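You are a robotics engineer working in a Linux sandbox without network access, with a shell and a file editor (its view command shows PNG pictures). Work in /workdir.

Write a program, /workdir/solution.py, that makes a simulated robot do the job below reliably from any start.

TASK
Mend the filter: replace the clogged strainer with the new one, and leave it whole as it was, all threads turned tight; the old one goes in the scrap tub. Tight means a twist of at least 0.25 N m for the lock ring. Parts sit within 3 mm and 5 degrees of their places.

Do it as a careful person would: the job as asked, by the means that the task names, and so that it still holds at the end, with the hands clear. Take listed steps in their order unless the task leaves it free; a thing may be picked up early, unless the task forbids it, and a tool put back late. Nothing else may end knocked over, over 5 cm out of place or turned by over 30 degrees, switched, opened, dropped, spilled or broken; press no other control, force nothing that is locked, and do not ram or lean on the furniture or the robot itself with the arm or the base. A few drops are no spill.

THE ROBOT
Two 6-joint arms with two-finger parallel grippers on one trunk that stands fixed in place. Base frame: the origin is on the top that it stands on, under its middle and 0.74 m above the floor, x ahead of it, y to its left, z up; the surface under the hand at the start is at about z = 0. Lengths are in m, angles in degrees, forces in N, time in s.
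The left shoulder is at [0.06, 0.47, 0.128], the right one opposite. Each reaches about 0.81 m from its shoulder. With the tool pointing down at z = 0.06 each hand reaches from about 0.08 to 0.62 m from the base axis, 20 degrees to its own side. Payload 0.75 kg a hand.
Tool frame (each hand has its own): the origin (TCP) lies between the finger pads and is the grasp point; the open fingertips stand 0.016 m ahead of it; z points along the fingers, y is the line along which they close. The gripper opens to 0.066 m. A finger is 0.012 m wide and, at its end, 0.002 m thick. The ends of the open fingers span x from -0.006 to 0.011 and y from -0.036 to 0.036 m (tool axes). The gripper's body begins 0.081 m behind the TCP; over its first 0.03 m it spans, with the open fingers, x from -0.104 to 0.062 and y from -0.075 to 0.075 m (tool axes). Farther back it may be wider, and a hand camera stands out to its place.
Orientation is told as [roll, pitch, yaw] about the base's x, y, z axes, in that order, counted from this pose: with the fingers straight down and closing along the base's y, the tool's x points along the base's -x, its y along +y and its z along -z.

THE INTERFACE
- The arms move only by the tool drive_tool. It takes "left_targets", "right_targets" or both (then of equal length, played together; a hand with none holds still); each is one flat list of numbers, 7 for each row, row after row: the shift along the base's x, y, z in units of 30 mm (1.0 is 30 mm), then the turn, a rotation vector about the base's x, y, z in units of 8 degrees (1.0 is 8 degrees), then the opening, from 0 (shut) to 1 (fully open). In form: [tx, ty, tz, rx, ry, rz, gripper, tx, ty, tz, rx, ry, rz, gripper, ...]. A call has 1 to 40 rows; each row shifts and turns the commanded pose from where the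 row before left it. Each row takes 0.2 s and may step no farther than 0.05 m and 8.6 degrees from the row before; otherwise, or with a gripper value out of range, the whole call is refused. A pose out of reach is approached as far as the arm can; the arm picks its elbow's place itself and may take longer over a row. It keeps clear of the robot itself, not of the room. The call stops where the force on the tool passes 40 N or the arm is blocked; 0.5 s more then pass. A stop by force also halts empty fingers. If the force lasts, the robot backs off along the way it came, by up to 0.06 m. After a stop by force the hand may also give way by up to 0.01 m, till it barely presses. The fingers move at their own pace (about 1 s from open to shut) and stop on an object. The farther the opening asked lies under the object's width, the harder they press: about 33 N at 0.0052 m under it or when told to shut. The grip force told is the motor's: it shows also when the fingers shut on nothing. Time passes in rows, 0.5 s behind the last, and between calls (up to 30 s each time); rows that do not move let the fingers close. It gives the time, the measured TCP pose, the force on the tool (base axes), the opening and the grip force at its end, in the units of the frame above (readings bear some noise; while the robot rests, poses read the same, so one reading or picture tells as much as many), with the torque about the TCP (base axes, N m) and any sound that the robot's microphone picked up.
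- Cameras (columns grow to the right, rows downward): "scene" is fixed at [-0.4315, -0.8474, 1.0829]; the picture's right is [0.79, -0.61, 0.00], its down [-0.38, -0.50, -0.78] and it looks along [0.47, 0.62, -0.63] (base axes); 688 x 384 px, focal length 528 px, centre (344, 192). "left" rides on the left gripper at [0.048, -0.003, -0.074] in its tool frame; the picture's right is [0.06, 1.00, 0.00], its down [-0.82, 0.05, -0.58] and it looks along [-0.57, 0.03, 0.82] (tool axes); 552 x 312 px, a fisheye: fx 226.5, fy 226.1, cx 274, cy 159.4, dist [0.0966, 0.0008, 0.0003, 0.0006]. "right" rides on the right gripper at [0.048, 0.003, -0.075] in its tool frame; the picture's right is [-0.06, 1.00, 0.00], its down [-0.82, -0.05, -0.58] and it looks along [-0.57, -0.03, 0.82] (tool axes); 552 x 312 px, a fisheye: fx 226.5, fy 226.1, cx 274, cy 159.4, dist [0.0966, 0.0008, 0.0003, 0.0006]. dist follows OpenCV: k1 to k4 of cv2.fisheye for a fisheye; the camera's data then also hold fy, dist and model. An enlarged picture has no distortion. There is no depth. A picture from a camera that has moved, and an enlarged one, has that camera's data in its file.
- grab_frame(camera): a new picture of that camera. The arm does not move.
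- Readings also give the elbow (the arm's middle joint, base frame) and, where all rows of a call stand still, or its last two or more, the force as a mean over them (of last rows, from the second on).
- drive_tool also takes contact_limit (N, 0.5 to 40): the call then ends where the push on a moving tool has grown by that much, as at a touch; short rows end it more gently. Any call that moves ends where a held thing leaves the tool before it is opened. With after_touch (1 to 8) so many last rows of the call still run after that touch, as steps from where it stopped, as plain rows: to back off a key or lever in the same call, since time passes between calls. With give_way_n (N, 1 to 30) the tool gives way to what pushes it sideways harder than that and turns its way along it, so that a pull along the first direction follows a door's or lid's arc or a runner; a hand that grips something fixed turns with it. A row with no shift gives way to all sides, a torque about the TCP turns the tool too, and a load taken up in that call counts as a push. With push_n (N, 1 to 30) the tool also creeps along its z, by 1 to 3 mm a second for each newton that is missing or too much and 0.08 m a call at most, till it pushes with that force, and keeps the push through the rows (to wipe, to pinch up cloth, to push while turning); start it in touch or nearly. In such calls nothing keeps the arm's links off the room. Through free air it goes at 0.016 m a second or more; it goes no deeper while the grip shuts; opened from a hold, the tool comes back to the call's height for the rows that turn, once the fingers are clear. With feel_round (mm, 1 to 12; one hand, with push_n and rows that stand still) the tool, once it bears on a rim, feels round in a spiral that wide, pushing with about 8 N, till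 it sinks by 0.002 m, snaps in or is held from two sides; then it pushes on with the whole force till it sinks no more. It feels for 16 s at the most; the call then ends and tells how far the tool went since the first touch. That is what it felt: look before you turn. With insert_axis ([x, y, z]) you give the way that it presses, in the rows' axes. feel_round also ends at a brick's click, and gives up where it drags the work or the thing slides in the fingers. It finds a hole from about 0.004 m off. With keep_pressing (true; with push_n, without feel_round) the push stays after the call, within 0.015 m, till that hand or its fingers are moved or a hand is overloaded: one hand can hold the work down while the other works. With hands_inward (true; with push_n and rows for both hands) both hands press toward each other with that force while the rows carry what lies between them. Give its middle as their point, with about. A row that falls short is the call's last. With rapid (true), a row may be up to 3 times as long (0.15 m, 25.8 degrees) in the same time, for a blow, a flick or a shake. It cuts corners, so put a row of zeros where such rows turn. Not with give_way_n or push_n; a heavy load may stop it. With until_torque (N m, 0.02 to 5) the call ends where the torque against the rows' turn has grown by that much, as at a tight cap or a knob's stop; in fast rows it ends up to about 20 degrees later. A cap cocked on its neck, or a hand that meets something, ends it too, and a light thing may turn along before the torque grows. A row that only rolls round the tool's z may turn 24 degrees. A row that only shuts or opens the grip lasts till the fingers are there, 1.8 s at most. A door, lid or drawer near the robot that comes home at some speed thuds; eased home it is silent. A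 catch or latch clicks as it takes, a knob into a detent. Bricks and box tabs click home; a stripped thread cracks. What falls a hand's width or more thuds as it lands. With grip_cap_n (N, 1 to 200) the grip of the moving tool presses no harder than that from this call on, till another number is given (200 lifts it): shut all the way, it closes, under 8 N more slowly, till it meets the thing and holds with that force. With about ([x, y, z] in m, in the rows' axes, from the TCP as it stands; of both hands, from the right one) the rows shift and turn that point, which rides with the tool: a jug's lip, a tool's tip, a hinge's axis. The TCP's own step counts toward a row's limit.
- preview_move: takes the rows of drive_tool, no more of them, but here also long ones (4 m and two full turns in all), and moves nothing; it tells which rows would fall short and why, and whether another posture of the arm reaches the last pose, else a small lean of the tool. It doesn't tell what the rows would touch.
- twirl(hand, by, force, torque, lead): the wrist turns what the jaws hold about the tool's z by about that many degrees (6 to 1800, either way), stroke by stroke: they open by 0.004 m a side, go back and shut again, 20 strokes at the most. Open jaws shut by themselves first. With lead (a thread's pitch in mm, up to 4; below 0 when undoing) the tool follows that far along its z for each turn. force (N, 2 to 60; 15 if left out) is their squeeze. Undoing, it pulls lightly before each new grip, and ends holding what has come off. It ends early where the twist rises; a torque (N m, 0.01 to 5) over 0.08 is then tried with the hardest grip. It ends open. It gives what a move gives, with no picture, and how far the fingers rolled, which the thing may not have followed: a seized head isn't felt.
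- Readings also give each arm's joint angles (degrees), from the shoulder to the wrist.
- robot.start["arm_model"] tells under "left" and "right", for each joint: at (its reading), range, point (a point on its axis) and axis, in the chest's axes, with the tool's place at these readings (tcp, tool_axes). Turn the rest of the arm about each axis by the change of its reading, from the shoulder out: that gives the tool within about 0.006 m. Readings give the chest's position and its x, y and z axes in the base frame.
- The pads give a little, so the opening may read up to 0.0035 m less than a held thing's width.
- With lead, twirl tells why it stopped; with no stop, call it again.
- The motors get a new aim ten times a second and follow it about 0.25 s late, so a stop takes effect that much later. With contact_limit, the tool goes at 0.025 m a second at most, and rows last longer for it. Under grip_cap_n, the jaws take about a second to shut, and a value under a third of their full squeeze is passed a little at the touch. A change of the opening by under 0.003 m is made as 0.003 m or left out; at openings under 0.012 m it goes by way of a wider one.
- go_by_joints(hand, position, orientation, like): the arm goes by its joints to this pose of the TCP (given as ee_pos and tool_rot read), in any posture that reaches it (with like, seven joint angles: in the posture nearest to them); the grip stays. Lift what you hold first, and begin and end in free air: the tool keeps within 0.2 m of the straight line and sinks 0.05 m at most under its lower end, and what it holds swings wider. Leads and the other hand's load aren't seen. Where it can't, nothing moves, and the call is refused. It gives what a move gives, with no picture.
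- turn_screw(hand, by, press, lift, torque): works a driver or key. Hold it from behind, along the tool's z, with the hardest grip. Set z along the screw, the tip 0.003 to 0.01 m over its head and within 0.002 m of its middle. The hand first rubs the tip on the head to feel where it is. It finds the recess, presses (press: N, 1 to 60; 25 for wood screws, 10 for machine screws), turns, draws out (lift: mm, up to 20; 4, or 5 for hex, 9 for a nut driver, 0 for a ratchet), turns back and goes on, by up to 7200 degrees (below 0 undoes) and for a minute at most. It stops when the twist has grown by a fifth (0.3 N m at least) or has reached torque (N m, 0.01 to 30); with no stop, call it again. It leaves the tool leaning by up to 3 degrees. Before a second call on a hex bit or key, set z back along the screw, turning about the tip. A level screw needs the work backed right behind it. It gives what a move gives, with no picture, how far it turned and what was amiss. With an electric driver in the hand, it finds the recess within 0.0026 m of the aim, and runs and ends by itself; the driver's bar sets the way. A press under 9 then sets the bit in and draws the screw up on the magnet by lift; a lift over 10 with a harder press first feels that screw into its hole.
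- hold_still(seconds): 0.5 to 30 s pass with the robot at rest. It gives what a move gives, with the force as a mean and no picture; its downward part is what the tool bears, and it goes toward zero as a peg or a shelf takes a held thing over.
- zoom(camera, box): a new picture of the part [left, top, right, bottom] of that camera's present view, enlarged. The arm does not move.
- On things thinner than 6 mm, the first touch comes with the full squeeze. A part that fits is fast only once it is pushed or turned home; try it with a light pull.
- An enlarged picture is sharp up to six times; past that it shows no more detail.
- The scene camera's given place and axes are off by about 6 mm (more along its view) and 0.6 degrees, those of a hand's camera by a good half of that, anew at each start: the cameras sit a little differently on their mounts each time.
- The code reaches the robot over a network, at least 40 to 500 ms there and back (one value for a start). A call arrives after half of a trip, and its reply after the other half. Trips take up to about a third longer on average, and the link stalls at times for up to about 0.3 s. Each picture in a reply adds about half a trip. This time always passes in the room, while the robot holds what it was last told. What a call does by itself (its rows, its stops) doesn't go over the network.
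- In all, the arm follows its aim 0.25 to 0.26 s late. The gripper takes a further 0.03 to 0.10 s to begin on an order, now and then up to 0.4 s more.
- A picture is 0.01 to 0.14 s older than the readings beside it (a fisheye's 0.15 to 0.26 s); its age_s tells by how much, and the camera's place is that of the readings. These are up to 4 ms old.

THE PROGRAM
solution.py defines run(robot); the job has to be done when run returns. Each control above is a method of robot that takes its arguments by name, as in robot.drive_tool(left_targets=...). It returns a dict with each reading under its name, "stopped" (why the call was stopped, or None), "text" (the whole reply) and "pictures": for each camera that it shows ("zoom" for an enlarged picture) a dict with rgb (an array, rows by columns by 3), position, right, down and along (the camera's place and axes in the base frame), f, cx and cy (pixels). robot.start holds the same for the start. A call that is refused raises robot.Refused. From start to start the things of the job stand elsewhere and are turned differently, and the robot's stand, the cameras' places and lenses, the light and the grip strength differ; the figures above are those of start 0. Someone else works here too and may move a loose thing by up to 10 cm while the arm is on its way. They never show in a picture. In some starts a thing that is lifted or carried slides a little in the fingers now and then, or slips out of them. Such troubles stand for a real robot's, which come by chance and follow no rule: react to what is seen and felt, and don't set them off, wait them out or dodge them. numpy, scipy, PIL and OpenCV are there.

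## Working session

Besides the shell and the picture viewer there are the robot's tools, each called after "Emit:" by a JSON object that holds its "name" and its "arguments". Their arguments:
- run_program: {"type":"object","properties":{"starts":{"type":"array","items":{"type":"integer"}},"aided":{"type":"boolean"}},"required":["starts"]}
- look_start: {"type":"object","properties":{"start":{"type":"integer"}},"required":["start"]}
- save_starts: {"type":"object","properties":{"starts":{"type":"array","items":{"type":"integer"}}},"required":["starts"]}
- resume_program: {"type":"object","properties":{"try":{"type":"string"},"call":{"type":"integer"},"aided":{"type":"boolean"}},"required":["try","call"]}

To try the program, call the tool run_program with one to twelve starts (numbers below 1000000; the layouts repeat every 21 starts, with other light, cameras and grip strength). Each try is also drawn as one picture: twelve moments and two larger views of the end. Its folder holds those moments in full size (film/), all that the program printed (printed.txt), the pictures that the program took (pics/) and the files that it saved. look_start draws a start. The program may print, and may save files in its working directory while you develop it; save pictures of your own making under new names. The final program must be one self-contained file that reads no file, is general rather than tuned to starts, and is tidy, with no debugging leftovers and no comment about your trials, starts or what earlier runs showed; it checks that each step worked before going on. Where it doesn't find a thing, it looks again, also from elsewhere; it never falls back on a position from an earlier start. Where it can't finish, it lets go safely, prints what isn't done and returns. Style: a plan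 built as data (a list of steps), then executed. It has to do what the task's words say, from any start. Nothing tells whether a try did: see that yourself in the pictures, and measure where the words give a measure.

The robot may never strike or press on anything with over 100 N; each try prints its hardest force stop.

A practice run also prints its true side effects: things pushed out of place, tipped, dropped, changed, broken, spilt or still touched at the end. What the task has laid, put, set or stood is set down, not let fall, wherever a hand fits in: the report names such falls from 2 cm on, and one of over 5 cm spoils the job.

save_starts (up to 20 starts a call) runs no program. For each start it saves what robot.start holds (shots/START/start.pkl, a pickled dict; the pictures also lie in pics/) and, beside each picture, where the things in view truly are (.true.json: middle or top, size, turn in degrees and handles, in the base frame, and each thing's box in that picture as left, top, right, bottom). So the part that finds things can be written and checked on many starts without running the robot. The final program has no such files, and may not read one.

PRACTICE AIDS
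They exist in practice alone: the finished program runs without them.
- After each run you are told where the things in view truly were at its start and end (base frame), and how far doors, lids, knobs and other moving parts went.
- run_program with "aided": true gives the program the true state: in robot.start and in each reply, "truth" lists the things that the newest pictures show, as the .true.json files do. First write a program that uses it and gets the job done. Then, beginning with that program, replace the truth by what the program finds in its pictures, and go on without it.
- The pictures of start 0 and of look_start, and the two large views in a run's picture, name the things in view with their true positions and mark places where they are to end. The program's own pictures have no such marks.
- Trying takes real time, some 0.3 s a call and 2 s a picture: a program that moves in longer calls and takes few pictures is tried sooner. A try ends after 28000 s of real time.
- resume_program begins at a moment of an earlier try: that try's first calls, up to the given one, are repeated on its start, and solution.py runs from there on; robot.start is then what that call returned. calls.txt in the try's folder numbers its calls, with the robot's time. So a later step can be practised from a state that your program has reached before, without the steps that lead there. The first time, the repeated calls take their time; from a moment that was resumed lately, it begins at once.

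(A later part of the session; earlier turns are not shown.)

```bash
cd /workdir; cat src/3sight.py
```

```text
# --------------------------------------------------------------------------------------- sight

WORK_AREA = np.array([(-0.1, -0.56), (0.58, 0.5)])
UNSURE = 0.4
LIKELY, SURE, PLAIN = 0.42, 0.6, 0.72  # shares of an outline that a picture bears out
PICTURE_WORTH = 10  # the errors along an outline go together: it tells as much as so many points


class Thing:
    """Solids with an uncertain pose, on the table or riding on another thing or a hand."""

    def __init__(self, belief, name, solids):
        self.belief, self.name, self.solids = belief, name, solids
        self.parent, self.base, self.tail = None, np.eye(4), np.eye(4)
        self.box = np.vstack([solid.box for solid in solids])
        self.cloud = np.vstack([solid.cloud for solid in solids])

    def put(self, pose, spread, parent=None, pivot=0.0):
        """Expect it at this pose in the parent's frame; it may tilt about the pivot's height."""
        self.parent, self.base = parent, pose @ frame(UP * pivot)
        self.tail = frame(-UP * pivot)
        self.belief.reset(self.name, spread)

    def nudge(self, rise=0.0, spin=0.0):
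        self.tail = self.tail @ frame(UP * rise, UP * spin)

    def pose(self, mean=None):
        own = self.base @ self.belief.offset(self.name, mean) @ self.tail
        return self.parent.pose(mean) @ own if self.parent else own

    def point(self, height=0.0):
        return carry(self.pose(), UP * height)

    def lineage(self):
        return [self] + (self.parent.lineage() if self.parent else [])

    def unknowns(self):
        return [self.name] + (self.parent.unknowns() if self.parent else [])


class View:
    """A picture with its lens; points and rays are in the camera's frame."""

    def __init__(self, picture):
        self.rgb = picture["rgb"]
        self.image = cv2.GaussianBlur(self.rgb.astype(np.float32), (0, 0), 1.0)
        self.size = np.array(self.rgb.shape[1::-1])
        self.focal = np.array([picture["f"], picture.get("fy", picture["f"])])
        self.centre = np.array([picture["cx"], picture["cy"]])
        self.bend = picture["dist"] if picture.get("model") == "fisheye" else None
        axes = np.array([picture["right"], picture["down"], picture["along"]]).T
        self.told = frame(picture["position"], Rotation.from_matrix(axes).as_rotvec())

    def stretch(self, angle):
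        return 1 + sum(k * angle ** (2 * i + 2) for i, k in enumerate(self.bend))

    def pixels(self, points):
        if self.bend is None:
            return points[:, :2] / np.maximum(points[:, 2:], 1e-3) * self.focal + self.centre
        angle = np.arctan2(length(points[:, None, :2]), points[:, 2:])
        return unit(points[:, :2]) * angle * self.stretch(angle) * self.focal + self.centre

    def rays(self, pixels):
        plane = (np.asarray(pixels, float) - self.centre) / self.focal
        if self.bend is None:
            return unit(np.c_[plane, np.ones(len(plane))])
        angle = radius = length(plane[:, None])
        for _ in range(10):
            angle = radius / self.stretch(angle)
        return np.c_[unit(plane) * np.sin(angle), np.cos(angle)]

    def paints(self):
        """The nearest paint of each pixel, with the table's wood as the measure of the light."""
        middle = self.image[:130, 170:380].reshape(-1, 3)
        red, green, blue = middle.T
        wood = middle[(red > 1.1 * blue) & (blue > 0.4 * green) & (green > 50)]
        light = PAINT_COLOURS[0] / np.median(wood, axis=0) if len(wood) > 500 else 1.0
        shade = np.array([[1, -1, 0], [0, -0.6, 0.6], [0.07, 0.07, 0.07]]).T
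        found, known = (np.log(rgb + 12) @ shade for rgb in (self.image * light, PAINT_COLOURS))
        return (found @ known.T - (known ** 2).sum(1) / 2).argmax(2)


def first_hits(solids, rays):
    """For each ray: the distance to the nearest solid, which solid, which face, which paint."""
    far = np.full(len(rays), np.inf)
    solid, face, paint = np.full(len(rays), -1), np.zeros(len(rays), int), np.zeros(len(rays), int)
    for index, (shape, pose) in enumerate(solids):
        middle = carry(pose, shape.box.mean(0))
        radius = length(shape.box - shape.box.mean(0)).max()
        near = np.flatnonzero(middle @ middle - (rays @ middle) ** 2 < radius ** 2)
        if len(near):
            distance, which = shape.hit(inverse(pose)[:3, 3], rays[near] @ pose[:3, :3])
            nearer = distance < far[near]
            near, which = near[nearer], which[nearer]
            far[near], solid[near] = distance[nearer], index
            face[near], paint[near] = which, shape.paints[which]
    return far, solid, face, paint


class Outline:
    """The edges that some things should show in a view, and how the picture bears them out."""

    def __init__(self, view, camera, things, others, mean):
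        self.view = view
        solids, found = [], []
        for owner, thing in enumerate(things + others):
            pose = inverse(camera) @ thing.pose(mean)
            for shape in thing.solids:
                if owner < len(things):
                    far = length(carry(pose, shape.box.mean(0)))
                    points, tangents = shape.edges(inverse(pose)[:3, 3], 7 * far / view.focal[0])
                    seen = carry(pose, points)
                    pixels = view.pixels(seen)
                    along = view.pixels(carry(pose, points + 1e-4 * tangents)) - pixels
                    shown = (seen[:, 2] > 0.02) & ((pixels > 4) & (pixels < view.size - 5)).all(1)
                    found.append([column[shown] for column in (
                        points, pixels, unit(along[:, ::-1] * [1, -1]), length(seen),
                        np.full(len(points), owner), np.full(len(points), len(solids)))])
                solids.append((shape, pose))
        points, pixels, normals, distance, owners, own = map(np.concatenate, zip(*found))
        rays = view.rays(np.vstack([pixels - 1.2 * normals, pixels + 1.2 * normals, pixels]))
        far, solid, face, paint = (column.reshape(3, -1) for column in first_hits(solids, rays))
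        shown = ((far[2] > distance - 1.2 * MM) & (solid[:2] == own).any(0)
                 & ((solid[0] != solid[1]) | (face[0] != face[1])))
        self.points, self.pixels, self.normals = points[shown], pixels[shown], normals[shown]
        self.owners = owners[shown]
        first, second = PAINT_COLOURS[paint[:2, shown]]
        self.contrast, self.strong = unit(second - first), length(second - first) > 75
        self.hue = unit(np.cross(first, second))
        self.tinted = np.isin(paint[:2, shown], paint_codes("slate", "wood")).all(0) & self.strong

    def across(self, camera, things, mean):
        """Where the edge points fall along their normals under another estimate."""
        poses = np.array([inverse(camera) @ thing.pose(mean) for thing in things])[self.owners]
        seen = np.einsum("nij,nj->ni", poses[:, :3, :3], self.points) + poses[:, :3, 3]
        return (self.view.pixels(seen) * self.normals).sum(1)

    def matches(self, reach):
        """How far off each edge is found along its normal, and how clear it is (0 to 1).

        Between slate and wood the change of hue counts, which the board's shadow lacks.
        """
        steps = np.arange(-reach - 1, reach + 1.01, 0.5)
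        grid = self.pixels[:, None] + steps[:, None] * self.normals[:, None]
        along = self.normals[:, None, ::-1] * [1, -1]
        strip = np.mean([cv2.remap(self.view.image, (grid + side * along).astype(np.float32), None,
                                   cv2.INTER_LINEAR, borderMode=cv2.BORDER_REPLICATE)
                         for side in (-2, 0, 2)], axis=0)
        slope, steps = (strip[:, 4:] - strip[:, :-4]) / 2, steps[2:-2]
        size, signed = length(slope), (slope * self.contrast[:, None]).sum(2)
        edge = size * 0.7 + np.where(self.strong[:, None], 0.3 * signed + 0.2 * signed.clip(None, 0), 0)
        light = length(strip.mean(1))
        hue = (np.cross(strip[:, 2:-2], slope) * self.hue[:, None]).sum(2) / (light[:, None] + 1)
        edge = np.where(self.tinted[:, None], 2 * hue + 0.1 * edge, edge)
        left, middle, right = edge[:, :-2], edge[:, 1:-1], edge[:, 2:]
        peak, steps = (middle >= left) & (middle > right), steps[1:-1]
        merit = peak * np.sqrt(np.clip(middle, 0, 40)) / (1 + (steps / (0.7 * reach)) ** 2)
        best = np.arange(len(merit)), merit.argmax(1)
        bend = np.minimum(left[best] - 2 * middle[best] + right[best], -1e-6)
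        fine = 0.25 * np.clip((left[best] - right[best]) / bend, -1, 1)
        faint = 0.9 + 0.008 * light
        return steps[best[1]] + fine, peak[best] * np.clip((middle[best] / faint - 1) / 4, 0, 1)

    def best_shift(self, reach):
        """The shift of the whole outline that lays it on the most edges."""
        image = cv2.GaussianBlur(self.view.image, (0, 0), 1.5)
        slopes = [np.pad(cv2.Sobel(image, -1, *order, scale=1 / 8), ((reach,), (reach,), (0,)))
                  for order in ((1, 0), (0, 1))]
        votes = np.zeros((reach + 1, reach + 1), np.float32)
        for i in range(0, len(self.pixels), max(1, len(self.pixels) // 250)):
            u, v = np.round(self.pixels[i]).astype(int)
            window = np.s_[v:v + 2 * reach + 1:2, u:u + 2 * reach + 1:2]
            slope = slopes[0][window] * self.normals[i, 0] + slopes[1][window] * self.normals[i, 1]
            edge = slope @ self.contrast[i] if self.strong[i] else length(slope) / 2
            votes += np.clip(edge, 0, 10)
        row, column = np.unravel_index(cv2.GaussianBlur(votes, (0, 0), 1).argmax(), votes.shape)
        return 2.0 * np.array([column, row]) - reach

    def support(self):
        """The share of the outline that the picture shows where it is expected."""
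        if len(self.pixels) < 15:
            return 0.0
        off, clear = self.matches(3)
        return np.average((np.abs(off) < 1.5) & (clear > 0.2), weights=0.15 + self.strong)


def fit(belief, view, arm, things, others, good, tries):
    """Lay the things' outlines on the picture; the belief takes the result if it is good."""
    slots = belief.free(arm.camera_unknowns() + [n for thing in things for n in thing.unknowns()])
    prior, spread = belief.mean[slots], belief.cov[np.ix_(slots, slots)]
    firmness = np.linalg.inv(spread)

    def with_values(values):
        mean = belief.mean.copy()
        mean[slots] = values
        return mean

    def outline_at(values):
        mean = with_values(values)
        return Outline(view, arm.camera(mean), things, others, mean)

    def across(outline, values):
        mean = with_values(values)
        return outline.across(arm.camera(mean), things, mean)

    def refine(values, search):
        for reach in ((0, 14, 10) if search else ()) + (7, 5, 3, 3, 2):
            outline = outline_at(values)
            if len(outline.pixels) < 15:
                return 0.0, values, None, None
            here = across(outline, values)
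            slope = np.array([across(outline, values + 1e-3 * step) - here
                              for step in np.eye(len(slots))]).T / 1e-3
            if reach:
                off, clear = outline.matches(reach)
            else:
                doubt = np.sqrt(((slope @ spread) * slope).sum(1).mean())
                off = outline.normals @ outline.best_shift(int(np.clip(3.5 * doubt, 12, 160)))
            change = np.zeros(len(slots))
            for _ in range(5):
                weight = (clear / (1 + ((off - slope @ change) / (0.35 * reach)) ** 2) ** 2 / reach ** 2
                          if reach else np.full(len(off), 1e-2))
                normal = (slope.T * weight) @ slope + firmness
                change = np.linalg.solve(normal, slope.T @ (weight * off) + firmness @ (prior - values))
            values = values + change
        support = outline_at(values).support()
        surprise = (values - prior) @ firmness @ (values - prior)
        return support - 0.002 * surprise, values, normal - firmness, weight.sum()

    draws = np.random.default_rng(0).multivariate_normal(prior, spread, tries)
    results = []
    for values, search in [(prior, False), (prior, True)] + [(draw, True) for draw in draws]:
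        results.append(refine(values, search))
        merit, values, evidence, amount = max(results, key=lambda result: result[0])
        if merit > PLAIN and len(results) > 1:
            break
    if merit > good:
        pull = (evidence + firmness) @ (values - prior)
        share = min(1.0, PICTURE_WORTH / amount)
        cov = np.linalg.inv(share * evidence + firmness)
        belief.condition(slots, prior + share * cov @ pull, cov)
    return merit


def painted_share(view, near, paints):
    """For each pixel, how much it counts as having one of the paints; what is near hides it."""
    pixels = np.mgrid[2:view.size[0]:4, 2:view.size[1]:4].T
    rays = view.rays(pixels.reshape(-1, 2))
    hidden = (np.isfinite(first_hits(near, rays)[0]) | (rays[:, 2] < 0.55)).reshape(pixels.shape[:2])
    hidden = cv2.resize(cv2.dilate(hidden.astype(np.uint8), np.ones((3, 3))), tuple(view.size)) > 0
    painted = np.isin(view.paints(), paint_codes(*paints)) & ~hidden
    _, patches, sizes, _ = cv2.connectedComponentsWithStats((~painted).astype(np.uint8), connectivity=4)
    painted |= sizes[patches, cv2.CC_STAT_AREA] < 2500
    return cv2.GaussianBlur(np.where(hidden, UNSURE, painted), (0, 0), 1.5)


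def filling(view, camera, painted, solid, pose, shifts):
    """For each shift of a pose, how much more of the paint lies within the solid than around it."""
    middle, half = solid.box.mean(0), np.ptp(solid.box, axis=0) / 2
    inside = middle + half * list(product(*[np.linspace(-0.92, 0.92, 5) if size > 40 * MM
                                            else (-0.6, 0, 0.6) for size in half]))
    square = np.array([step[:2] / np.abs(step).max() for step in map(level, np.arange(24) * 15 * DEG)])
    around = middle + square @ np.diag(half + 7 * MM)[np.abs(pose[2, :3]) < 0.7]
    spots = shifts[:, None] + carry(pose, np.vstack([inside, around]))
    pixels = view.pixels(carry(inverse(camera), spots.reshape(-1, 3))).astype(np.float32)
    share = cv2.remap(painted, pixels.reshape(len(shifts), -1, 2), None, cv2.INTER_LINEAR, borderValue=UNSURE)
    return share[:, :len(inside)].mean(1) - share[:, len(inside):].mean(1)


def guesses(view, camera, marks, rests):
    """Poses at which the marks (solid, its height, where its paint shows) fit the view; best first."""
    solid, height, painted = marks[0]
    rays = view.rays(np.argwhere(painted[::2, ::2] > 0.6)[:, ::-1] * 2) @ camera[:3, :3].T
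    floor = camera[:3, 3] - rays * camera[2, 3] / np.minimum(rays[:, 2:], -1e-3)
    rays = rays[((floor[:, :2] > WORK_AREA[0]) & (floor[:, :2] < WORK_AREA[1])).all(1) & (rays[:, 2] < -0.55)]
    rays, found, kept = rays[::len(rays) // 1500 + 1], [], []
    for rest in rests if len(rays) else ():
        centre = carry(rest, solid.box.mean(0) + UP * height)
        places = camera[:3, 3] + rays * (centre[2] - camera[2, 3]) / rays[:, 2:]
        score = np.mean([filling(view, camera, shown, shape, rest @ frame(UP * rise), places - centre)
                         for shape, rise, shown in marks], axis=0)
        found += [(score[i], places[i], moved(rest, places[i] - centre)) for i in np.argsort(-score)[:60]]
    apart = np.ptp(solid.box, axis=0).max() / 2
    for score, place, pose in sorted(found, key=lambda guess: -guess[0]):
        if score > 0.3 and all(length(place - other) > apart or pose[:3, 2] @ rival[:3, 2] < 0.3
                               for other, rival in kept):
            kept.append((place, pose))
    return [pose for _, pose in kept]
```

```bash
cd /workdir; cat src/4arm.py
```

```text
# ---------------------------------------------------------------------------------------- arms

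JOINTS = [0, 1, 3, 4, 5, 6]
FULL_OPENING = 0.066
PAD = np.array([2.7, 0, 8]) * MM
STRAIGHT_WRIST = 12 * DEG
# A joint rests off its aim by its sag per N m of load, and trails it by its play and its drag per N m.
SERVO_SAG = np.array([0, 0.15, 0.14, 0.3, 0.45, 0]) * DEG
SERVO_PLAY = np.array([0.25, 0.23, 0.33, 0, 0, 0.19]) * DEG
SERVO_DRAG = np.array([0, 0.044, 0.01, 0, 0, 0]) * DEG


def eased(steps):
    """Shares of a way, slow at both ends and no more than 1 / steps apart on average."""
    shares = np.linspace(0, 1, int(1.25 * steps) + 2)[1:]
    return shares - 0.4 * np.sin(2 * np.pi * shares) / (2 * np.pi)


class Finger:
    """A finger as the hand's camera sees it."""

    def __init__(self, arm, side):
        self.arm, self.side, self.solids = arm, side, FINGERS[side]

    def pose(self, mean=None):
        return self.arm.pose(mean) @ frame((0, self.side * self.arm.opening / 2, 0))

    def unknowns(self):
        return self.arm.unknowns()


class Arm:
    """An arm's kinematics, the errors of its readings, and moves that allow for soft joints."""

    def __init__(self, robot, belief, side, team):
        self.robot, self.belief, self.side, self.team = robot, belief, side, team
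        model, chest = robot.start["arm_model"][side], np.array(robot.start["chest position"])
        self.home = np.array(model["at"])[JOINTS] * DEG
        self.limits = np.array(model["range"])[JOINTS] * DEG
        self.pivots = np.array(model["point"])[JOINTS] + chest
        self.axes = unit(np.array(model["axis"])[JOINTS])
        self.rest = frame(model["tcp"] + chest,
                          Rotation.from_matrix(np.array(model["tool_axes"]).T).as_rotvec())
        self.shoulder = self.pivots[1]
        tool, axes, pivots = self.chain(np.zeros(6))
        self.upper_arm, self.forearm = pivots[2] - pivots[1], length(pivots[4] - pivots[2])
        self.wrist, self.sense = length(tool[:3, 3] - pivots[4]), np.sign(axes[0, 2])
        belief.reset(side + " joints", np.array([1.2, 1.2, 1.5, 2.5, 2.5, 2.5]) * DEG)
        belief.reset(side + " give", np.array([0, 0.1, 0.15, 0, 0.5, 0]) * DEG)
        belief.reset(side + " slack", doubt(0.5, 0.5, 0.5, 0.3, 0.3, 0.3))
        belief.reset(side + " mount", doubt(2.3, 2.3, 4.2, 0.3, 0.3, 0.3))
        self.fingers = [Finger(self, 1), Finger(self, -1)]
        self.told, self.known = None, {}
        self.read(robot.start)
        self.lens = View(robot.start["pictures"][side])
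        self.mount = inverse(self.told) @ self.lens.told
        self.grip = 1.0
        self.resync()

    # Kinematics

    def chain(self, angles):
        """The tool's pose and the joints' axes and pivots at these angles."""
        link, axes, pivots = np.eye(4), np.zeros((6, 3)), np.zeros((6, 3))
        for i, angle in enumerate(angles - self.home):
            axes[i], pivots[i] = link[:3, :3] @ self.axes[i], carry(link, self.pivots[i])
            joint = frame(turn=self.axes[i] * angle)
            joint[:3, 3] = self.pivots[i] - joint[:3, :3] @ self.pivots[i]
            link = link @ joint
        return link @ self.rest, axes, pivots

    def solve(self, pose, angles):
        """The joint angles for a pose, nearest to the given ones, and whether they reach it."""
        for _ in range(30):
            tool, axes, pivots = self.chain(angles)
            error = gap(tool, pose)
            if np.abs(error).max() < 2e-5:
                break
            jacobian = np.vstack([np.cross(axes, tool[:3, 3] - pivots).T, axes.T])
            step = np.linalg.solve(jacobian.T @ jacobian + 1e-5 * np.eye(6), jacobian.T @ error)
            angles = np.clip(angles + step * min(1, 0.4 / np.abs(step).max()), *self.limits.T)
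        return angles, np.abs(error).max() < 5e-4

    def posture(self, pose):
        """The joint angles for a pose with the elbow up and the forearm rolled least, or None."""
        wrist = carry(pose, -UP * self.wrist) - self.shoulder
        upper, fore, span = length(self.upper_arm), self.forearm, length(wrist)
        if not 0.12 < span < upper + fore - 0.006:
            return None
        slope = np.arctan2(length(wrist[:2]), wrist[2])
        first = slope - np.arccos((span ** 2 + upper ** 2 - fore ** 2) / (2 * span * upper))
        second = slope + np.arccos((span ** 2 + fore ** 2 - upper ** 2) / (2 * span * fore))
        first -= np.arctan2(self.upper_arm[0], self.upper_arm[2])
        left = inverse(frame(turn=UP * heading(wrist)) @ frame(turn=(0, second, 0))) @ pose
        roll = wrapped(2 * heading(left[:3, 2])) / 2
        left = frame(turn=-UP * roll) @ left
        angles = np.array([heading(wrist), first, second - first, roll,
                           np.arctan2(left[0, 2], left[2, 2]), np.arctan2(left[1, 0], left[1, 1])])
        angles[[0, 3, 5]] *= self.sense
        free = (angles > self.limits[:, 0] + 8 * DEG) & (angles < self.limits[:, 1] - 8 * DEG)
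        return angles if free.all() else None

    def awkwardness(self, *poses):
        """A cost for a way through poses that twists the wrist or nears a stretched or singular posture."""
        postures = [self.posture(pose) for pose in poses]
        if any(angles is None for angles in postures):
            return np.inf
        _, _, elbow, roll, pitch, spin = np.transpose(postures) / DEG
        if np.ptp(np.sign(pitch)) or np.abs(pitch).min() < 8:
            return np.inf
        outreach = np.array([length((carry(pose, -UP * self.wrist) - self.shoulder)[:2]) for pose in poses])
        strains = [(55 - elbow) / 12, (20 - np.abs(pitch)) / 10, (0.16 - outreach) / 0.03]
        return ((roll / 40) ** 2 + (spin / 90) ** 2 + (np.clip(strains, 0, None) ** 2).sum(0)).max()

    def load(self, angles):
        """The torque of the arm's own weight on each joint."""
        tool, axes, pivots = self.chain(angles)
        masses = [(2, 0.8, pivots[1] + pivots[2]), (3, 0.8, pivots[2] + pivots[4]),
                  (6, 1.1, pivots[4] + tool[:3, 3])]
        return sum((np.arange(6) < joints) * (np.cross(ends / 2 - pivots, -9.81 * mass * UP) * axes).sum(1)
                   for joints, mass, ends in masses)

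    def stretch(self, start, end):
        """The length of a move between two postures, turns counted as ways."""
        shift = length(self.chain(end)[0][:3, 3] - self.chain(start)[0][:3, 3])
        return max(shift, np.abs(end - start).max() / (220 * DEG))

    def bearing(self, point):
        return heading(point - self.shoulder)

    # Where the hand truly is

    def read(self, reply):
        before = self.told
        turn = Rotation.from_euler("xyz", reply[self.side + "_tool_rot"], degrees=True)
        self.told = frame(reply[self.side + "_ee_pos"], turn.as_rotvec()) @ TOOL_DOWN
        self.angles = self.solve(self.told, np.array(reply[self.side + "_joint angles"])[JOINTS] * DEG)[0]
        self.weight, self.known = self.load(self.angles), {}
        self.opening = reply[self.side + "_opening"]
        self.force = np.array(reply.get(self.side + "_mean force", reply[self.side + "_force"]))
        self.torque = np.array(reply[self.side + "_ft_torque"])
        if before is not None:
            way = length(gap(before, self.told) * [1, 1, 1, 0.15, 0.15, 0.15])
            self.belief.fade(self.side + " slack", np.exp(-way / 0.1))

    def misreading(self, weight, mean=None):
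        value = self.belief.value
        return value(self.side + " joints", mean) + value(self.side + " give", mean) * weight

    def pose(self, mean=None):
        error = self.misreading(self.weight, mean)
        key = error.tobytes()
            self.known[key] = self.chain(self.angles + error)[0]
        return self.known[key] @ self.belief.offset(self.side + " slack", mean)

    def lineage(self):
        return [self]

    def unknowns(self):
        return [self.side + name for name in (" joints", " give", " slack")]

    def camera(self, mean=None):
        return self.pose(mean) @ self.mount @ self.belief.offset(self.side + " mount", mean)

    def camera_unknowns(self):
        return self.unknowns() + [self.side + " mount"]

    def readings_for(self, pose, angles):
        """The joint readings at which the hand truly has this pose, and whether it can."""
        error = self.misreading(self.load(angles))
        true, reached = self.solve(pose @ inverse(self.belief.offset(self.side + " slack")), angles + error)
        return true - self.misreading(self.load(true - error)), reached

    # Moves

    def resync(self):
        """Take the motors' aim to be where it just holds the arm."""
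        self.strain, self.drift = np.zeros(6), np.zeros(6)
        self.aim = self.chain(self.angles - SERVO_SAG * self.weight)[0]

    def call(self, control, **arguments):
        """Use a control of the robot; returns why it stopped early or fell short, if it did."""
        self.reply = getattr(self.robot, control)(**arguments)
        for arm in self.team.values():
            arm.read(self.reply)
        stop = self.reply["stopped"] or ("out of reach" in self.reply["text"] and "out of reach")
        if stop:
            self.resync()
        return stop

    def check(self, stop):
        if stop:
            raise Trouble(f"the {self.side} arm was stopped: {stop}")

    def motors_for(self, angles, before):
        """The motors' aim that pulls each joint through its friction, from before to these readings."""
        load = self.load(angles)
        play = SERVO_PLAY + SERVO_DRAG * np.abs(load)
        self.strain = np.clip(self.strain + 12 * (angles - before), -play, play)
        return angles + self.strain - SERVO_SAG * load - self.drift

    def learn(self, before, wanted):
        """After a free move, put the miss down to the friction as far as it can be, and the rest to drift."""
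        play = SERVO_PLAY + SERVO_DRAG * np.abs(self.weight)
        strain = wanted + self.strain - self.angles
        slid = (self.angles - before) * np.sign(self.strain) > 0.1 * DEG
        self.strain = np.where(slid, self.strain, np.clip(strain, -play, play))
        self.drift = self.drift + 0.55 * (self.strain - strain)

    def drive(self, waypoints, free=True, rest=1, **options):
        """Lead the joints through readings; returns the stop, if any."""
        aims, steps, start = [self.aim], [], self.angles
        for angles, before in zip(waypoints, [start, *waypoints]):
            aims.append(self.chain(self.motors_for(angles, before))[0])
            step = gap(*aims[-2:])
            parts = int(max(length(step[:3]) / 0.048, length(step[3:]) / (8.4 * DEG))) + 1
            steps += [step / parts] * parts
        steps += [np.zeros(6)] * rest
        for first in range(0, len(steps), 40):
            rows = {self.side + "_targets": [float(value) for step in steps[first:first + 40]
                                             for value in (*step[:3] / 0.03, *step[3:] / (8 * DEG), self.grip)]}
            if len(steps) > 8 and "fall short" in self.robot.preview_move(**rows)["text"]:
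                return "out of reach"
            for step in steps[first:first + 40]:
                self.aim = moved(self.aim, step[:3], step[3:])
            stop = self.call("drive_tool", **rows, **options)
            if stop:
                return stop
        if waypoints and free:
            self.learn(start, waypoints[-1])
        return None

    def leap(self, angles):
        """Go to these readings by the joints alone."""
        motors = self.motors_for(angles, self.angles)
        aim = self.chain(motors)[0]
        turn = Rotation.from_matrix((aim @ TOOL_DOWN)[:3, :3]).as_euler("xyz", degrees=True)
        self.check(self.call("go_by_joints", hand=self.side, position=aim[:3, 3].tolist(),
                             orientation=turn.tolist(), like=np.insert(motors / DEG, 2, 0).tolist()))
        self.aim = aim

    def follow(self, path):
        """Follow joint readings; rows cannot lead the wrist through straight, so it leaps there."""
        pitches = np.array([angles[4] for angles in path]) * np.sign(self.angles[4])
        if (pitches < 0).any():
            crossing = np.argmax(pitches < 0)
            before = np.flatnonzero(pitches[:crossing] > STRAIGHT_WRIST).max(initial=-1)
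            after = np.flatnonzero(pitches < -STRAIGHT_WRIST).min(initial=len(path) - 1)
            self.check(self.drive(path[:before + 1], rest=0))
            self.leap(path[after])
            self.follow(path[after + 1:])
        else:
            self.check(self.drive(path))

    def line(self, start, end, angles, speed):
        """Joint readings that lead the pads straight, eased at both ends; the wrist rolls the way it can."""
        start, end = start @ frame(PAD), end @ frame(PAD)
        shift, tip = end[:3, 3] - start[:3, 3], swing(start[:3, 2], end[:3, 2])
        roll = heading((inverse(moved(start, turn=tip)) @ end)[:3, 0])
        for roll in (roll, roll - np.sign(roll) * 2 * np.pi):
            waypoints = [angles]
            for share in eased(max(length(shift), np.hypot(length(tip), roll) / (220 * DEG)) / speed):
                pose = moved(start, share * shift, share * tip) @ frame(turn=UP * share * roll)
                readings, reached = self.readings_for(pose @ frame(-PAD), waypoints[-1])
                if not reached:
                    break
                waypoints.append(readings)
            else:
                return waypoints[1:]
        raise Trouble(f"the {self.side} arm cannot reach there")

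    def route(self, poses, speed=0.03):
        waypoints = [self.angles]
        for start, end in zip([self.pose(), *poses], poses):
            waypoints += self.line(start, end, waypoints[-1], speed)
        return waypoints[1:]

    def go(self, *poses, speed=0.03, **options):
        self.check(self.drive(self.route(poses, speed), **options))

    def settle(self, pose, tip=(0, 0, 0), tries=3):
        """Nudge the joints till a point that rides on the hand is where the pose has it."""
        for _ in range(tries):
            miss = length(carry(pose, tip) - carry(self.pose(), tip))
            if miss < 1.2 * MM and length(gap(self.pose(), pose)[3:]) < 0.9 * DEG:
                return
            wanted = self.readings_for(pose, self.angles)[0] - self.angles
            wanted[np.abs(wanted) < 0.08 * DEG] = 0
            self.check(self.drive([self.angles + wanted / 2, self.angles + wanted]))

    def set_fingers(self, opening, **options):
        self.grip = min(1.0, opening / FULL_OPENING)
        return self.drive([], **options)
```

```bash
cd /workdir; cat src/5cell.py; cat dev/build.sh dev/cfg.sh dev/full.py dev/dbg.py dev/lg.sh
```

```text
# ------------------------------------------------------------------------------- the workplace

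BETWEEN_FINGERS = [150, 20, 400, 160]
LOOKOUTS = {
    "left": [(0.20, 0.21, -65, -15), (0.15, 0.28, -70, -15), (0.22, 0.09, -65, 0),
             (0.10, 0.17, -85, -15), (0.32, 0.20, -45, 0), (0.20, 0.30, 0, -15)],
    "right": [(0.25, -0.25, 55, -15), (0.14, -0.27, 70, -15), (0.27, -0.14, 55, 0),
              (0.10, -0.17, 85, -15), (0.37, -0.28, 35, 0), (0.32, -0.40, 15, -15)],
}
RESTS = {"left": (0.20, 0.33, -85, 0), "right": (0.25, -0.34, 90, 0)}
FIELD = 110 * MM
RAISE, RISES = np.array([0, 1, 0, 0, 0, 0]) * DEG, (0, 7, 14, 26)
ROOM = 25 * MM
NUDGE = doubt(0.7, 0.7, 0.7, 0.4, 0.4, 0.4)
LYING = doubt(6, 25, 25, 8, 5)

# How to search for a thing: its signs, each a list of (solid, its height, its paints), the poses
# it may rest in, their spread when upright, and in how many turns it looks alike.
Search = namedtuple("Search", "signs rests spread turns", defaults=[1])


def lookout(x, y, facing, lean):
    return tool_pose((x, y, 0.3), facing * DEG, lean * DEG)


class Cell:
    """Both arms and all that is known of the things around them."""

    def __init__(self, robot):
        self.robot, self.belief = robot, Belief()
        self.arms = {}
        self.arms.update({side: Arm(robot, self.belief, side, self.arms) for side in ("left", "right")})
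        self.things, self.searches, self.missing, self.unseen = {}, {}, set(), set()

    def add(self, name, solids, parent=None, place=(0, 0, 0), spread=doubt(0), search=None):
        thing = self.things[name] = Thing(self.belief, name, solids)
        thing.put(frame(np.array(place) * MM), spread, self.things.get(parent))
        if search:
            self.searches[thing] = search
            if not parent:
                self.missing.add(thing)
        return thing

    def other(self, arm):
        return next(other for other in self.arms.values() if other is not arm)

    def present(self):
        return [thing for thing in self.things.values() if not self.missing & set(thing.lineage())]

    def family(self, head):
        """The thing or hand's riders, after the thing itself."""
        riders = [thing for thing in self.present() if head in thing.lineage()[1:]]
        return [head] * isinstance(head, Thing) + riders

    # Looking

    def picture(self, arm, points=None):
        """An enlarged picture of the hand's camera, round the points or between the fingers."""
        box = BETWEEN_FINGERS
        if points is not None:
            seen = carry(inverse(arm.camera()), points)
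            middle = unit(unit(seen).mean(0)) * np.median(length(seen))
            field = [middle + FIELD / 2 * level(angle) for angle in np.arange(4) * 90 * DEG]
            pixels = arm.lens.pixels(np.vstack([seen, field]))
            low = np.clip(pixels.min(0) - 8, 0, arm.lens.size - 40)
            box = [int(x) for x in (*low, *np.clip(pixels.max(0) + 8, low + 40, arm.lens.size))]
        return View(self.robot.zoom(camera=arm.side, box=box)["pictures"]["zoom"])

    def outlines(self, *heads):
        return np.vstack([carry(thing.pose(), thing.cloud) for head in heads
                          for thing in self.family(head) if thing not in self.unseen])

    def match(self, arm, view, things, good, tries=3):
        """How well the view shows the things; above `good`, what is known of them is updated."""
        things = [thing for thing in things if thing not in self.unseen]
        if not things:
            return 0.0
        others = self.present() + arm.fingers + self.other(arm).fingers
        others = [thing for thing in others if thing not in things and thing not in self.unseen]
        return fit(self.belief, view, arm, things, others, good, tries)

    def look(self, arm, *heads, good=LIKELY, around=()):
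        """Whether one new picture shows each of these things about where it is thought to be."""
        view, seen = self.picture(arm, self.outlines(*around or heads)), []
        for head in heads:
            self.belief.loosen(head.name, NUDGE)
            seen.append(self.match(arm, view, self.family(head), good) > good)
        return all(seen)

    def spot(self, arm, thing):
        """Search the hand's present view for a thing."""
        view = View(self.robot.grab_frame(camera=arm.side)["pictures"][arm.side])
        camera, search = arm.camera(), self.searches[thing]
        near = [(solid, inverse(camera) @ own.pose())
                for own in arm.fingers + self.family(arm) for solid in own.solids]
        self.missing.discard(thing)
        for sign in search.signs:
            marks = [(solid, height, painted_share(view, near, paints)) for solid, height, paints in sign]
            for pose in guesses(view, camera, marks, search.rests)[:4]:
                before = self.belief.mean.copy(), self.belief.cov.copy()
                if self.confirm(arm, thing, pose):
                    return True
                self.belief.mean, self.belief.cov = before
        self.missing.add(thing)
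        return False

    def confirm(self, arm, thing, pose):
        """Whether a close picture shows the thing near this pose; its riders tell how it is turned."""
        search, riders = self.searches[thing], self.family(thing)[1:]
        thing.put(pose, search.spread if upright(pose) else LYING, pivot=thing.box[:, 2].mean())
        points = self.outlines(thing)
        view = self.picture(arm, np.vstack([points + 12 * MM, points - 12 * MM]))
        if search.turns > 1:
            if self.match(arm, view, [thing], SURE) < SURE:
                return False
            merits = []
            for _ in range(search.turns):
                merits.append(self.match(arm, view, riders, np.inf, 0))
                thing.nudge(spin=2 * np.pi / search.turns)
            thing.nudge(spin=2 * np.pi / search.turns * np.argmax(merits))
            if max(merits) < sorted(merits)[-2] + 0.08:
                return False
        elif riders and self.match(arm, view, [thing] + riders, LIKELY) > LIKELY:
            for rider in riders:
                self.match(arm, view, [rider], SURE, 6)
        return self.match(arm, view, [thing] + riders, SURE) > SURE

    def find(self, arm, thing):
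        """Search from where the hand is, then from one lookout after another."""
        if self.spot(arm, thing):
            return
        for searcher in (arm, self.other(arm)):
            for place in LOOKOUTS[searcher.side]:
                self.travel(searcher, lookout(*place))
                if self.spot(searcher, thing):
                    return
            self.travel(searcher, lookout(*RESTS[searcher.side]))
        raise Trouble(f"the {thing.name} is nowhere to be seen")

    # Keeping clear

    def obstacles(self, arm, spared=()):
        """The solids of each thing in a hand's way, with the base frame in that thing's frame."""
        other = self.other(arm)
        things = [thing for thing in self.present() + other.fingers
                  if thing not in spared and thing not in self.family(arm)]
        return [(thing.solids, inverse(thing.pose())) for thing in things] + [(HAND, inverse(other.pose()))]

    def load_cloud(self, arm):
        held = self.family(arm)
        return carry(inverse(arm.pose()), self.outlines(held[0])) if held else np.zeros((0, 3))

    def travel(self, arm, pose, speed=0.03):
        """Go to a pose joint by joint, with the arm raised or by way of its rest if things require."""
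        start, goal = arm.angles + arm.misreading(arm.weight), arm.posture(pose)
        if goal is None:
            raise Trouble(f"the {arm.side} arm cannot reach there")
        cloud = np.vstack([hand_cloud(arm.opening), self.load_cloud(arm)])
        obstacles, rest = self.obstacles(arm), arm.posture(lookout(*RESTS[arm.side]))
        detours = [(0.1 * (up + down) + 4 * len(via), [start - RAISE * up, *via, goal - RAISE * down])
                   for up, down, via in product(RISES, RISES, ([], [rest]))]
        best = np.inf, None
        for effort, detour in sorted(detours, key=lambda option: option[0]):
            if effort + 0.7 > best[0]:
                break
            path = [first + share * (last - first) for first, last in zip([start, *detour], [*detour, goal])
                    for share in eased(arm.stretch(first, last) / speed) if (first != last).any()]
            gaps = np.array([clearances(carry(arm.chain(angles)[0], cloud), obstacles)
                             for angles in [start] + path])
            wanted, least = gaps[[0, -1]].min(0) - 3 * MM, gaps.min(0)
            cost = effort + 1e4 * (((ROOM - gaps) ** 2).sum() + (wanted - least).max().clip(0))
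            if cost < best[0] and (least >= wanted.clip(None, 0)).all():
                best = cost, path
        if best[1] is None:
            raise Trouble(f"the {arm.side} hand has no free way")
        arm.follow([angles - arm.misreading(arm.load(angles)) for angles in best[1]])


def hand_cloud(opening):
    fingers = [solid.cloud + (0, side * opening / 2, 0) for side in FINGERS for solid in FINGERS[side]]
    return np.vstack([solid.cloud for solid in HAND] + fingers)


def clearances(points, obstacles):
    """The least distance from the points to the table and to each obstacle, up to ROOM."""
    gaps = [min(ROOM, points[:, 2].min())]
    for solids, base in obstacles:
        own, least = carry(base, points), ROOM
        for solid in solids:
            near = own[((own > solid.box.min(0) - ROOM) & (own < solid.box.max(0) + ROOM)).all(1)]
            least = solid.distance(near).min(initial=least)
        gaps.append(least)
    return np.array(gaps)
#!/bin/bash
cd /workdir; if [ -z "$1" ]; then cat src/*.py > solution.py; else cat src/*.py dev/dbg.py "$@" > solution.py; fi; python3 -m py_compile solution.py
#!/bin/bash
# cfg.sh "python statements" : build the debug runner with these settings
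cd /workdir; python3 - "$1" <<'P'
import sys
open('w/run.py','w').write(open('dev/full.py').read().replace('#CFG',sys.argv[1]))
P
dev/build.sh w/run.py
RESUME=None   # (run, call, start)
STOP=99
TRIES=5
DROP={}   # part -> share of the carrying path at which the fingers open
JUST=False
DBG['rec']=True
#CFG
_follow=Arm.follow
def _f(self,path):
    J=DBG.get('J'); held=J.cell.family(self)[:1] if J else []
    if held and held[0].name in DROP and len(path)>8:
        share=DROP.pop(held[0].name); _follow(self,path[:max(1,int(share*len(path)))])
        say('DROP',held[0].name,(held[0].point()*1e3).round()); self.set_fingers(self.opening+0.012); self.set_fingers(0.0); self.call('hold_still',seconds=3)
        say('   landed',' | '.join(f"{n} {(np.array(t['centre'])*1e3).round().astype(int)} y{t['yaw']:.0f} t{t['tilt']}" for n,t in DBG['rb'].truth.items() if n not in('leaflet','plug')))
        raise Trouble('dropped on purpose')
    return _follow(self,path)
Arm.follow=_f
def run(robot):
    rb=Log(robot); DBG['rb']=rb
    try:
        if RESUME: J,first=restore(rb,*RESUME)
        else: J,first=Job(rb),0
        DBG['J']=J
        for i,step in list(enumerate(PLAN))[first:STOP]:
            say('==',i,step.title,'call',callno()); ckpt((J,i))
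            ok=attempt(J,step); tr(rb,'canister','lid','ring','magnet','strainer')
            if not ok: print('GAVE UP',i); break
        else: print('DONE'); ckpt((J,STOP))
    except Exception: say(traceback.format_exc()); print('CRASH')
    finally: rb.save()


# ---- development aids
import pickle, time, json, traceback
np.set_printoptions(precision=4, suppress=True, linewidth=170)
def say(*a):
    with open('out.txt','a') as f: print(*a,file=f)
class Log:
    def __init__(s,robot):
        s.r=robot; s.start=robot.start; s.Refused=robot.Refused; s.log=[('start',{},s.strip(robot.start))]; s.truth={}; s.npic=0; s.take(robot.start)
    def take(s,r):
        for t in r.get('truth') or []:
            if 'centre' in t: s.truth[t['name']]=t
    def strip(s,r):
        d={k:v for k,v in r.items() if k!='pictures'}
        d['pictures']={c:{k:v for k,v in p.items() if k!='rgb'} for c,p in r.get('pictures',{}).items()}
        return d
    def __getattr__(s,n):
        f=getattr(s.r,n)
        def g(**kw):
            r=f(**kw); s.npic+=n in('zoom','grab_frame'); s.log.append((n,kw,s.strip(r))); s.take(r); s.last=r
            extra=[l for l in r['text'].split('\n') if not l.strip().startswith(('stops so far','stopped in','left_','right_','time_s','chest','head','left joints','right joints'))]
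            extra=[l for l in extra if 'so far' not in l]
            extra=[l for l in extra if 'every row' not in l]
            if n not in('zoom','grab_frame') and (r.get('stopped') or extra): say('   #',callno(),n,r.get('stopped'),extra)
            return r
        return g
    def save(s):
        pickle.dump(s.log,open('log.pkl','wb')); pickle.dump(DBG['servo'],open('servo.pkl','wb'))
def callno(): return (len(DBG['rb'].log)-1+DBG.get('base',0)) if DBG['rb'] else 0
def draw(view,o):
    im=view.rgb[:,:,::-1].copy()
    if len(o.pixels):
        off,cl=o.matches(3)
        for p,a,b in zip(o.pixels,off,cl): cv2.circle(im,tuple(np.round(p*16).astype(int)),16,(0,255,0) if abs(a)<1.5 and b>.2 else (255,0,255),-1,cv2.LINE_AA,4)
    return im
_fit=fit; DBG={'n':0,'save':True,'rb':None,'servo':[],'ims':[]}
def fit(belief,view,arm,things,others,good,tries):
    t=time.time(); rel=lambda: inverse(arm.pose())@things[0].pose(); a=rel()
    if DBG['save'] and DBG.get('rec') and good<1:
        with open(f"rec{DBG['n']+1:03d}.pkl",'wb') as f: Pk(f).dump((DBG['rb'].npic,belief,arm,things,others,good,tries,dict(DBG['rb'].truth)))
    m=_fit(belief,view,arm,things,others,good,tries); d=gap(a,rel()); DBG['n']+=1
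    say(f"  fit{DBG['n']} c{callno()}",arm.side[0].upper(),getattr(things[0],'name','finger'),f'{m:.2f}','' if m>good else 'trial' if good>1 else 'FAIL',(d[:3]*1e3).round(1),(d[3:5]/DEG).round(1),f'{time.time()-t:.1f}s')
    if good<1:
        im=draw(view,Outline(view,arm.camera(),things,others,belief.mean)); cv2.putText(im,f"{DBG['n']} {getattr(things[0],'name','finger')} {m:.2f}",(5,540),0,0.8,(255,255,255),2)
        if DBG['save']: cv2.imwrite(f"fit{DBG['n']:03d}.jpg",im,[1,85])
        else: DBG['ims'].append(im)
    return m
def state(arm,tag,goal=None):
    P=arm.pose(); e='' if goal is None else f"miss {(gap(goal,P)[:3]*1e3).round(1)} {(gap(goal,P)[3:]/DEG).round(1)}"
    say(f"[{callno()}] {tag} {arm.side} p",(P[:3,3]*1e3).round(1),e,'F',arm.force.round(1),'T',arm.torque.round(2),'o',round(arm.opening*1e3,1))
def tr(rb,*names):
    say('   truth',' | '.join(f"{n} {(np.array(t['centre'])*1e3).round().astype(int)} y{t['yaw']:.0f} t{t['tilt']}" for n,t in rb.truth.items() if any(k in n for k in names)))
class Pk(pickle.Pickler):
    def persistent_id(s,o):
        if isinstance(o,Log): return ('robot',)
        if isinstance(o,np.ndarray) and o.ndim==3 and o.size>100000: return ('robot',)
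        if isinstance(o,type) and globals().get(o.__name__) is o: return ('g',o.__name__)
        if isinstance(o,(Lathe,Block)):
            for k,v in globals().items():
                if v is o: return ('g',k)
        return None
def ckpt(C,name=''):
    n=callno()
    with open(f'ck{n}.pkl','wb') as f: Pk(f).dump((C,DBG['rb'].truth))
    say('CKPT',name,'call',n)
def restore(rb,run,n,start='*'):
    import glob
    class U(pickle.Unpickler):
        def persistent_load(s,p): return rb if p[0]=='robot' else globals()[p[1]]
    C,t=U(open(glob.glob(f'/workdir/runs/{run:03d}_start{start}/ck{n}.pkl')[0],'rb')).load(); DBG['base']=n; rb.truth={**t,**rb.truth}
    return C
_call=Arm.call
def _c(self,control,**kw):
    r=_call(self,control,**kw)
    DBG['servo'].append(dict(n=callno(),side=self.side,aim=self.aim.copy(),angles=self.angles.copy(),F=self.force.copy(),T=self.torque.copy(),stopped=r,opening=self.opening))
    return r
Arm.call=_c

TRUE={'lid':('filter lid',19.5),'sheath':('magnet sheath',55),'old strainer':('clogged strainer',60),'new strainer':('strainer',60),'canister':('filter canister',58),'board':('service board',27),'tub':('scrap tub',25)}
def relative(part,holder):
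    T=DBG['rb'].truth; head=holder.lineage()[-1]
    if TRUE[part.name][0] in T and TRUE[head.name][0] in T:
        a,b=(np.array(T[TRUE[t.name][0]]['centre']) for t in(part,head)); e=part.point(TRUE[part.name][1]*MM)-head.point(TRUE[head.name][1]*MM)
        say('      est-true',((e-(a-b))/MM).round(1),'tilt',T[TRUE[part.name][0]]['tilt'],round(float(np.degrees(np.arccos(part.pose()[2,2]))),1))
def print(*a,**k):
    import builtins
    if k: builtins.print(*a,**k)
    else: builtins.print(*a); say('!!',callno(),*a) if DBG['rb'] else None
#!/bin/bash
# lg.sh RUN START [width]  : compact log
grep -v "trial\|CKPT\|est-true\|truth\|None \[.hardest\|None \[.stops" /workdir/runs/$(printf %03d $1)_start$2/out.txt | grep -v "^  fit.* \(0\.[5-9][0-9]\|1.00\)  \[\| 0.00 FAIL" | sed 's/ T \[.*\] o/ o/; s/  */ /g; s/; the commanded.*//' | cut -c1-${3:-150}
```

```bash
cd /workdir; for r in "26 12" "28 2"; do echo "== $r"; dev/lg.sh $r 170 | grep -n -B3 -A3 "left the tool" | cut -c1-190; done; ls runs | tail -20
```

```text
== 26 12
50-raised? old strainer [0.75 0.57]
51-[205] hover [-0.9 -0.7 9.7] right p [ 274.2 -179.9 184.6] F [1.5 2.3 0.3] o 22.4
52-[209] hover [0. 1.6 1.3] right p [ 276.6 -179. 176.2] F [ 0.9 1.1 -1.6] o 22.4
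53: # 210 drive_tool stopped in row 3 (right hand): the held thing left the tool
54:!! 210 Trying to take out the sheath: the right arm was stopped: stopped in row 3 (right hand): the held thing left the tool
55- fit82 c230 L sheath 0.20 FAIL [0. 0. 0.] [0. 0.] 0.6s
56-== 3 lay the clogged strainer in the tub call 234
57-[248] reached left p [183.6 83.6 131.8] miss [-0.6 -0.3 0.4] [ 0. -0.1 0. ] F [-0.6 2.8 0.9] o 55.1
--
83-[344] release [-0.6 0.4 0.6] right p [186.2 76.3 160.1] F [-0.8 -4.4 -1.7] o 22.4
84-== 6 put the lid back with the magnet call 347
85-[358] reached right p [ 270.7 -298.3 133.3] miss [-0.4 -0.2 -0.2] [-0.1 0.1 0.1] F [ 0.8 -0.2 1.2] o 60.5
86: # 360 drive_tool stopped in row 5 (right hand): the held thing left the tool
87:!! 360 Trying to put the lid back with the magnet: the right arm was stopped: stopped in row 5 (right hand): the held thing left the tool
88- fit178 c377 L lid 0.22 FAIL [0. 0. 0.] [0. 0.] 0.8s
89-[389] reached right p [ 270.2 -298.8 133. ] miss [ 1. 0.2 -0.4] [0.1 0.1 0.2] F [2.6 1.5 0.7] o 60.2
90-[395] hover [-3.8 0.2 11. ] right p [184.2 75.7 290.1] F [-1.2 -5. -5.2] o 41.8
== 28 2
54-[235] release [0. 0. 2.9] left p [269.3 256.2 32.7] F [-0.3 0.6 -3.3] o 35.2
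55-== 4 put the new strainer in call 240
56-[249] reached right p [ 310.7 -225. 132.6] miss [ 0.3 -0.8 -0.8] [-0.1 -0.1 -0.3] F [ 2.3 2.3 -0.4] o 54.7
57: # 251 drive_tool stopped in row 6 (right hand): the held thing left the tool
58:!! 251 Trying to put the new strainer in: the right arm was stopped: stopped in row 6 (right hand): the held thing left the tool
59- fit101 c267 L new strainer 0.14 FAIL [0. 0. 0.] [0. 0.] 0.5s
60- fit102 c269 R new strainer 0.30 FAIL [0. 0. 0.] [0. 0.] 0.7s
61-[280] reached right p [ 311.3 -223.4 132.9] miss [-0.1 0.4 -0.1] [-0. 0.1 0. ] F [0. 0.3 0.2] o 54.4
020_start12
020_start5
021_start0
021_start12
021_start5
022_start5
023_start5
024_start5
025_start12
025_start5
026_start12
026_start5
027_start5
028_start1
028_start18
028_start2
028_start3
029_start3
030_start3
031_start3
```

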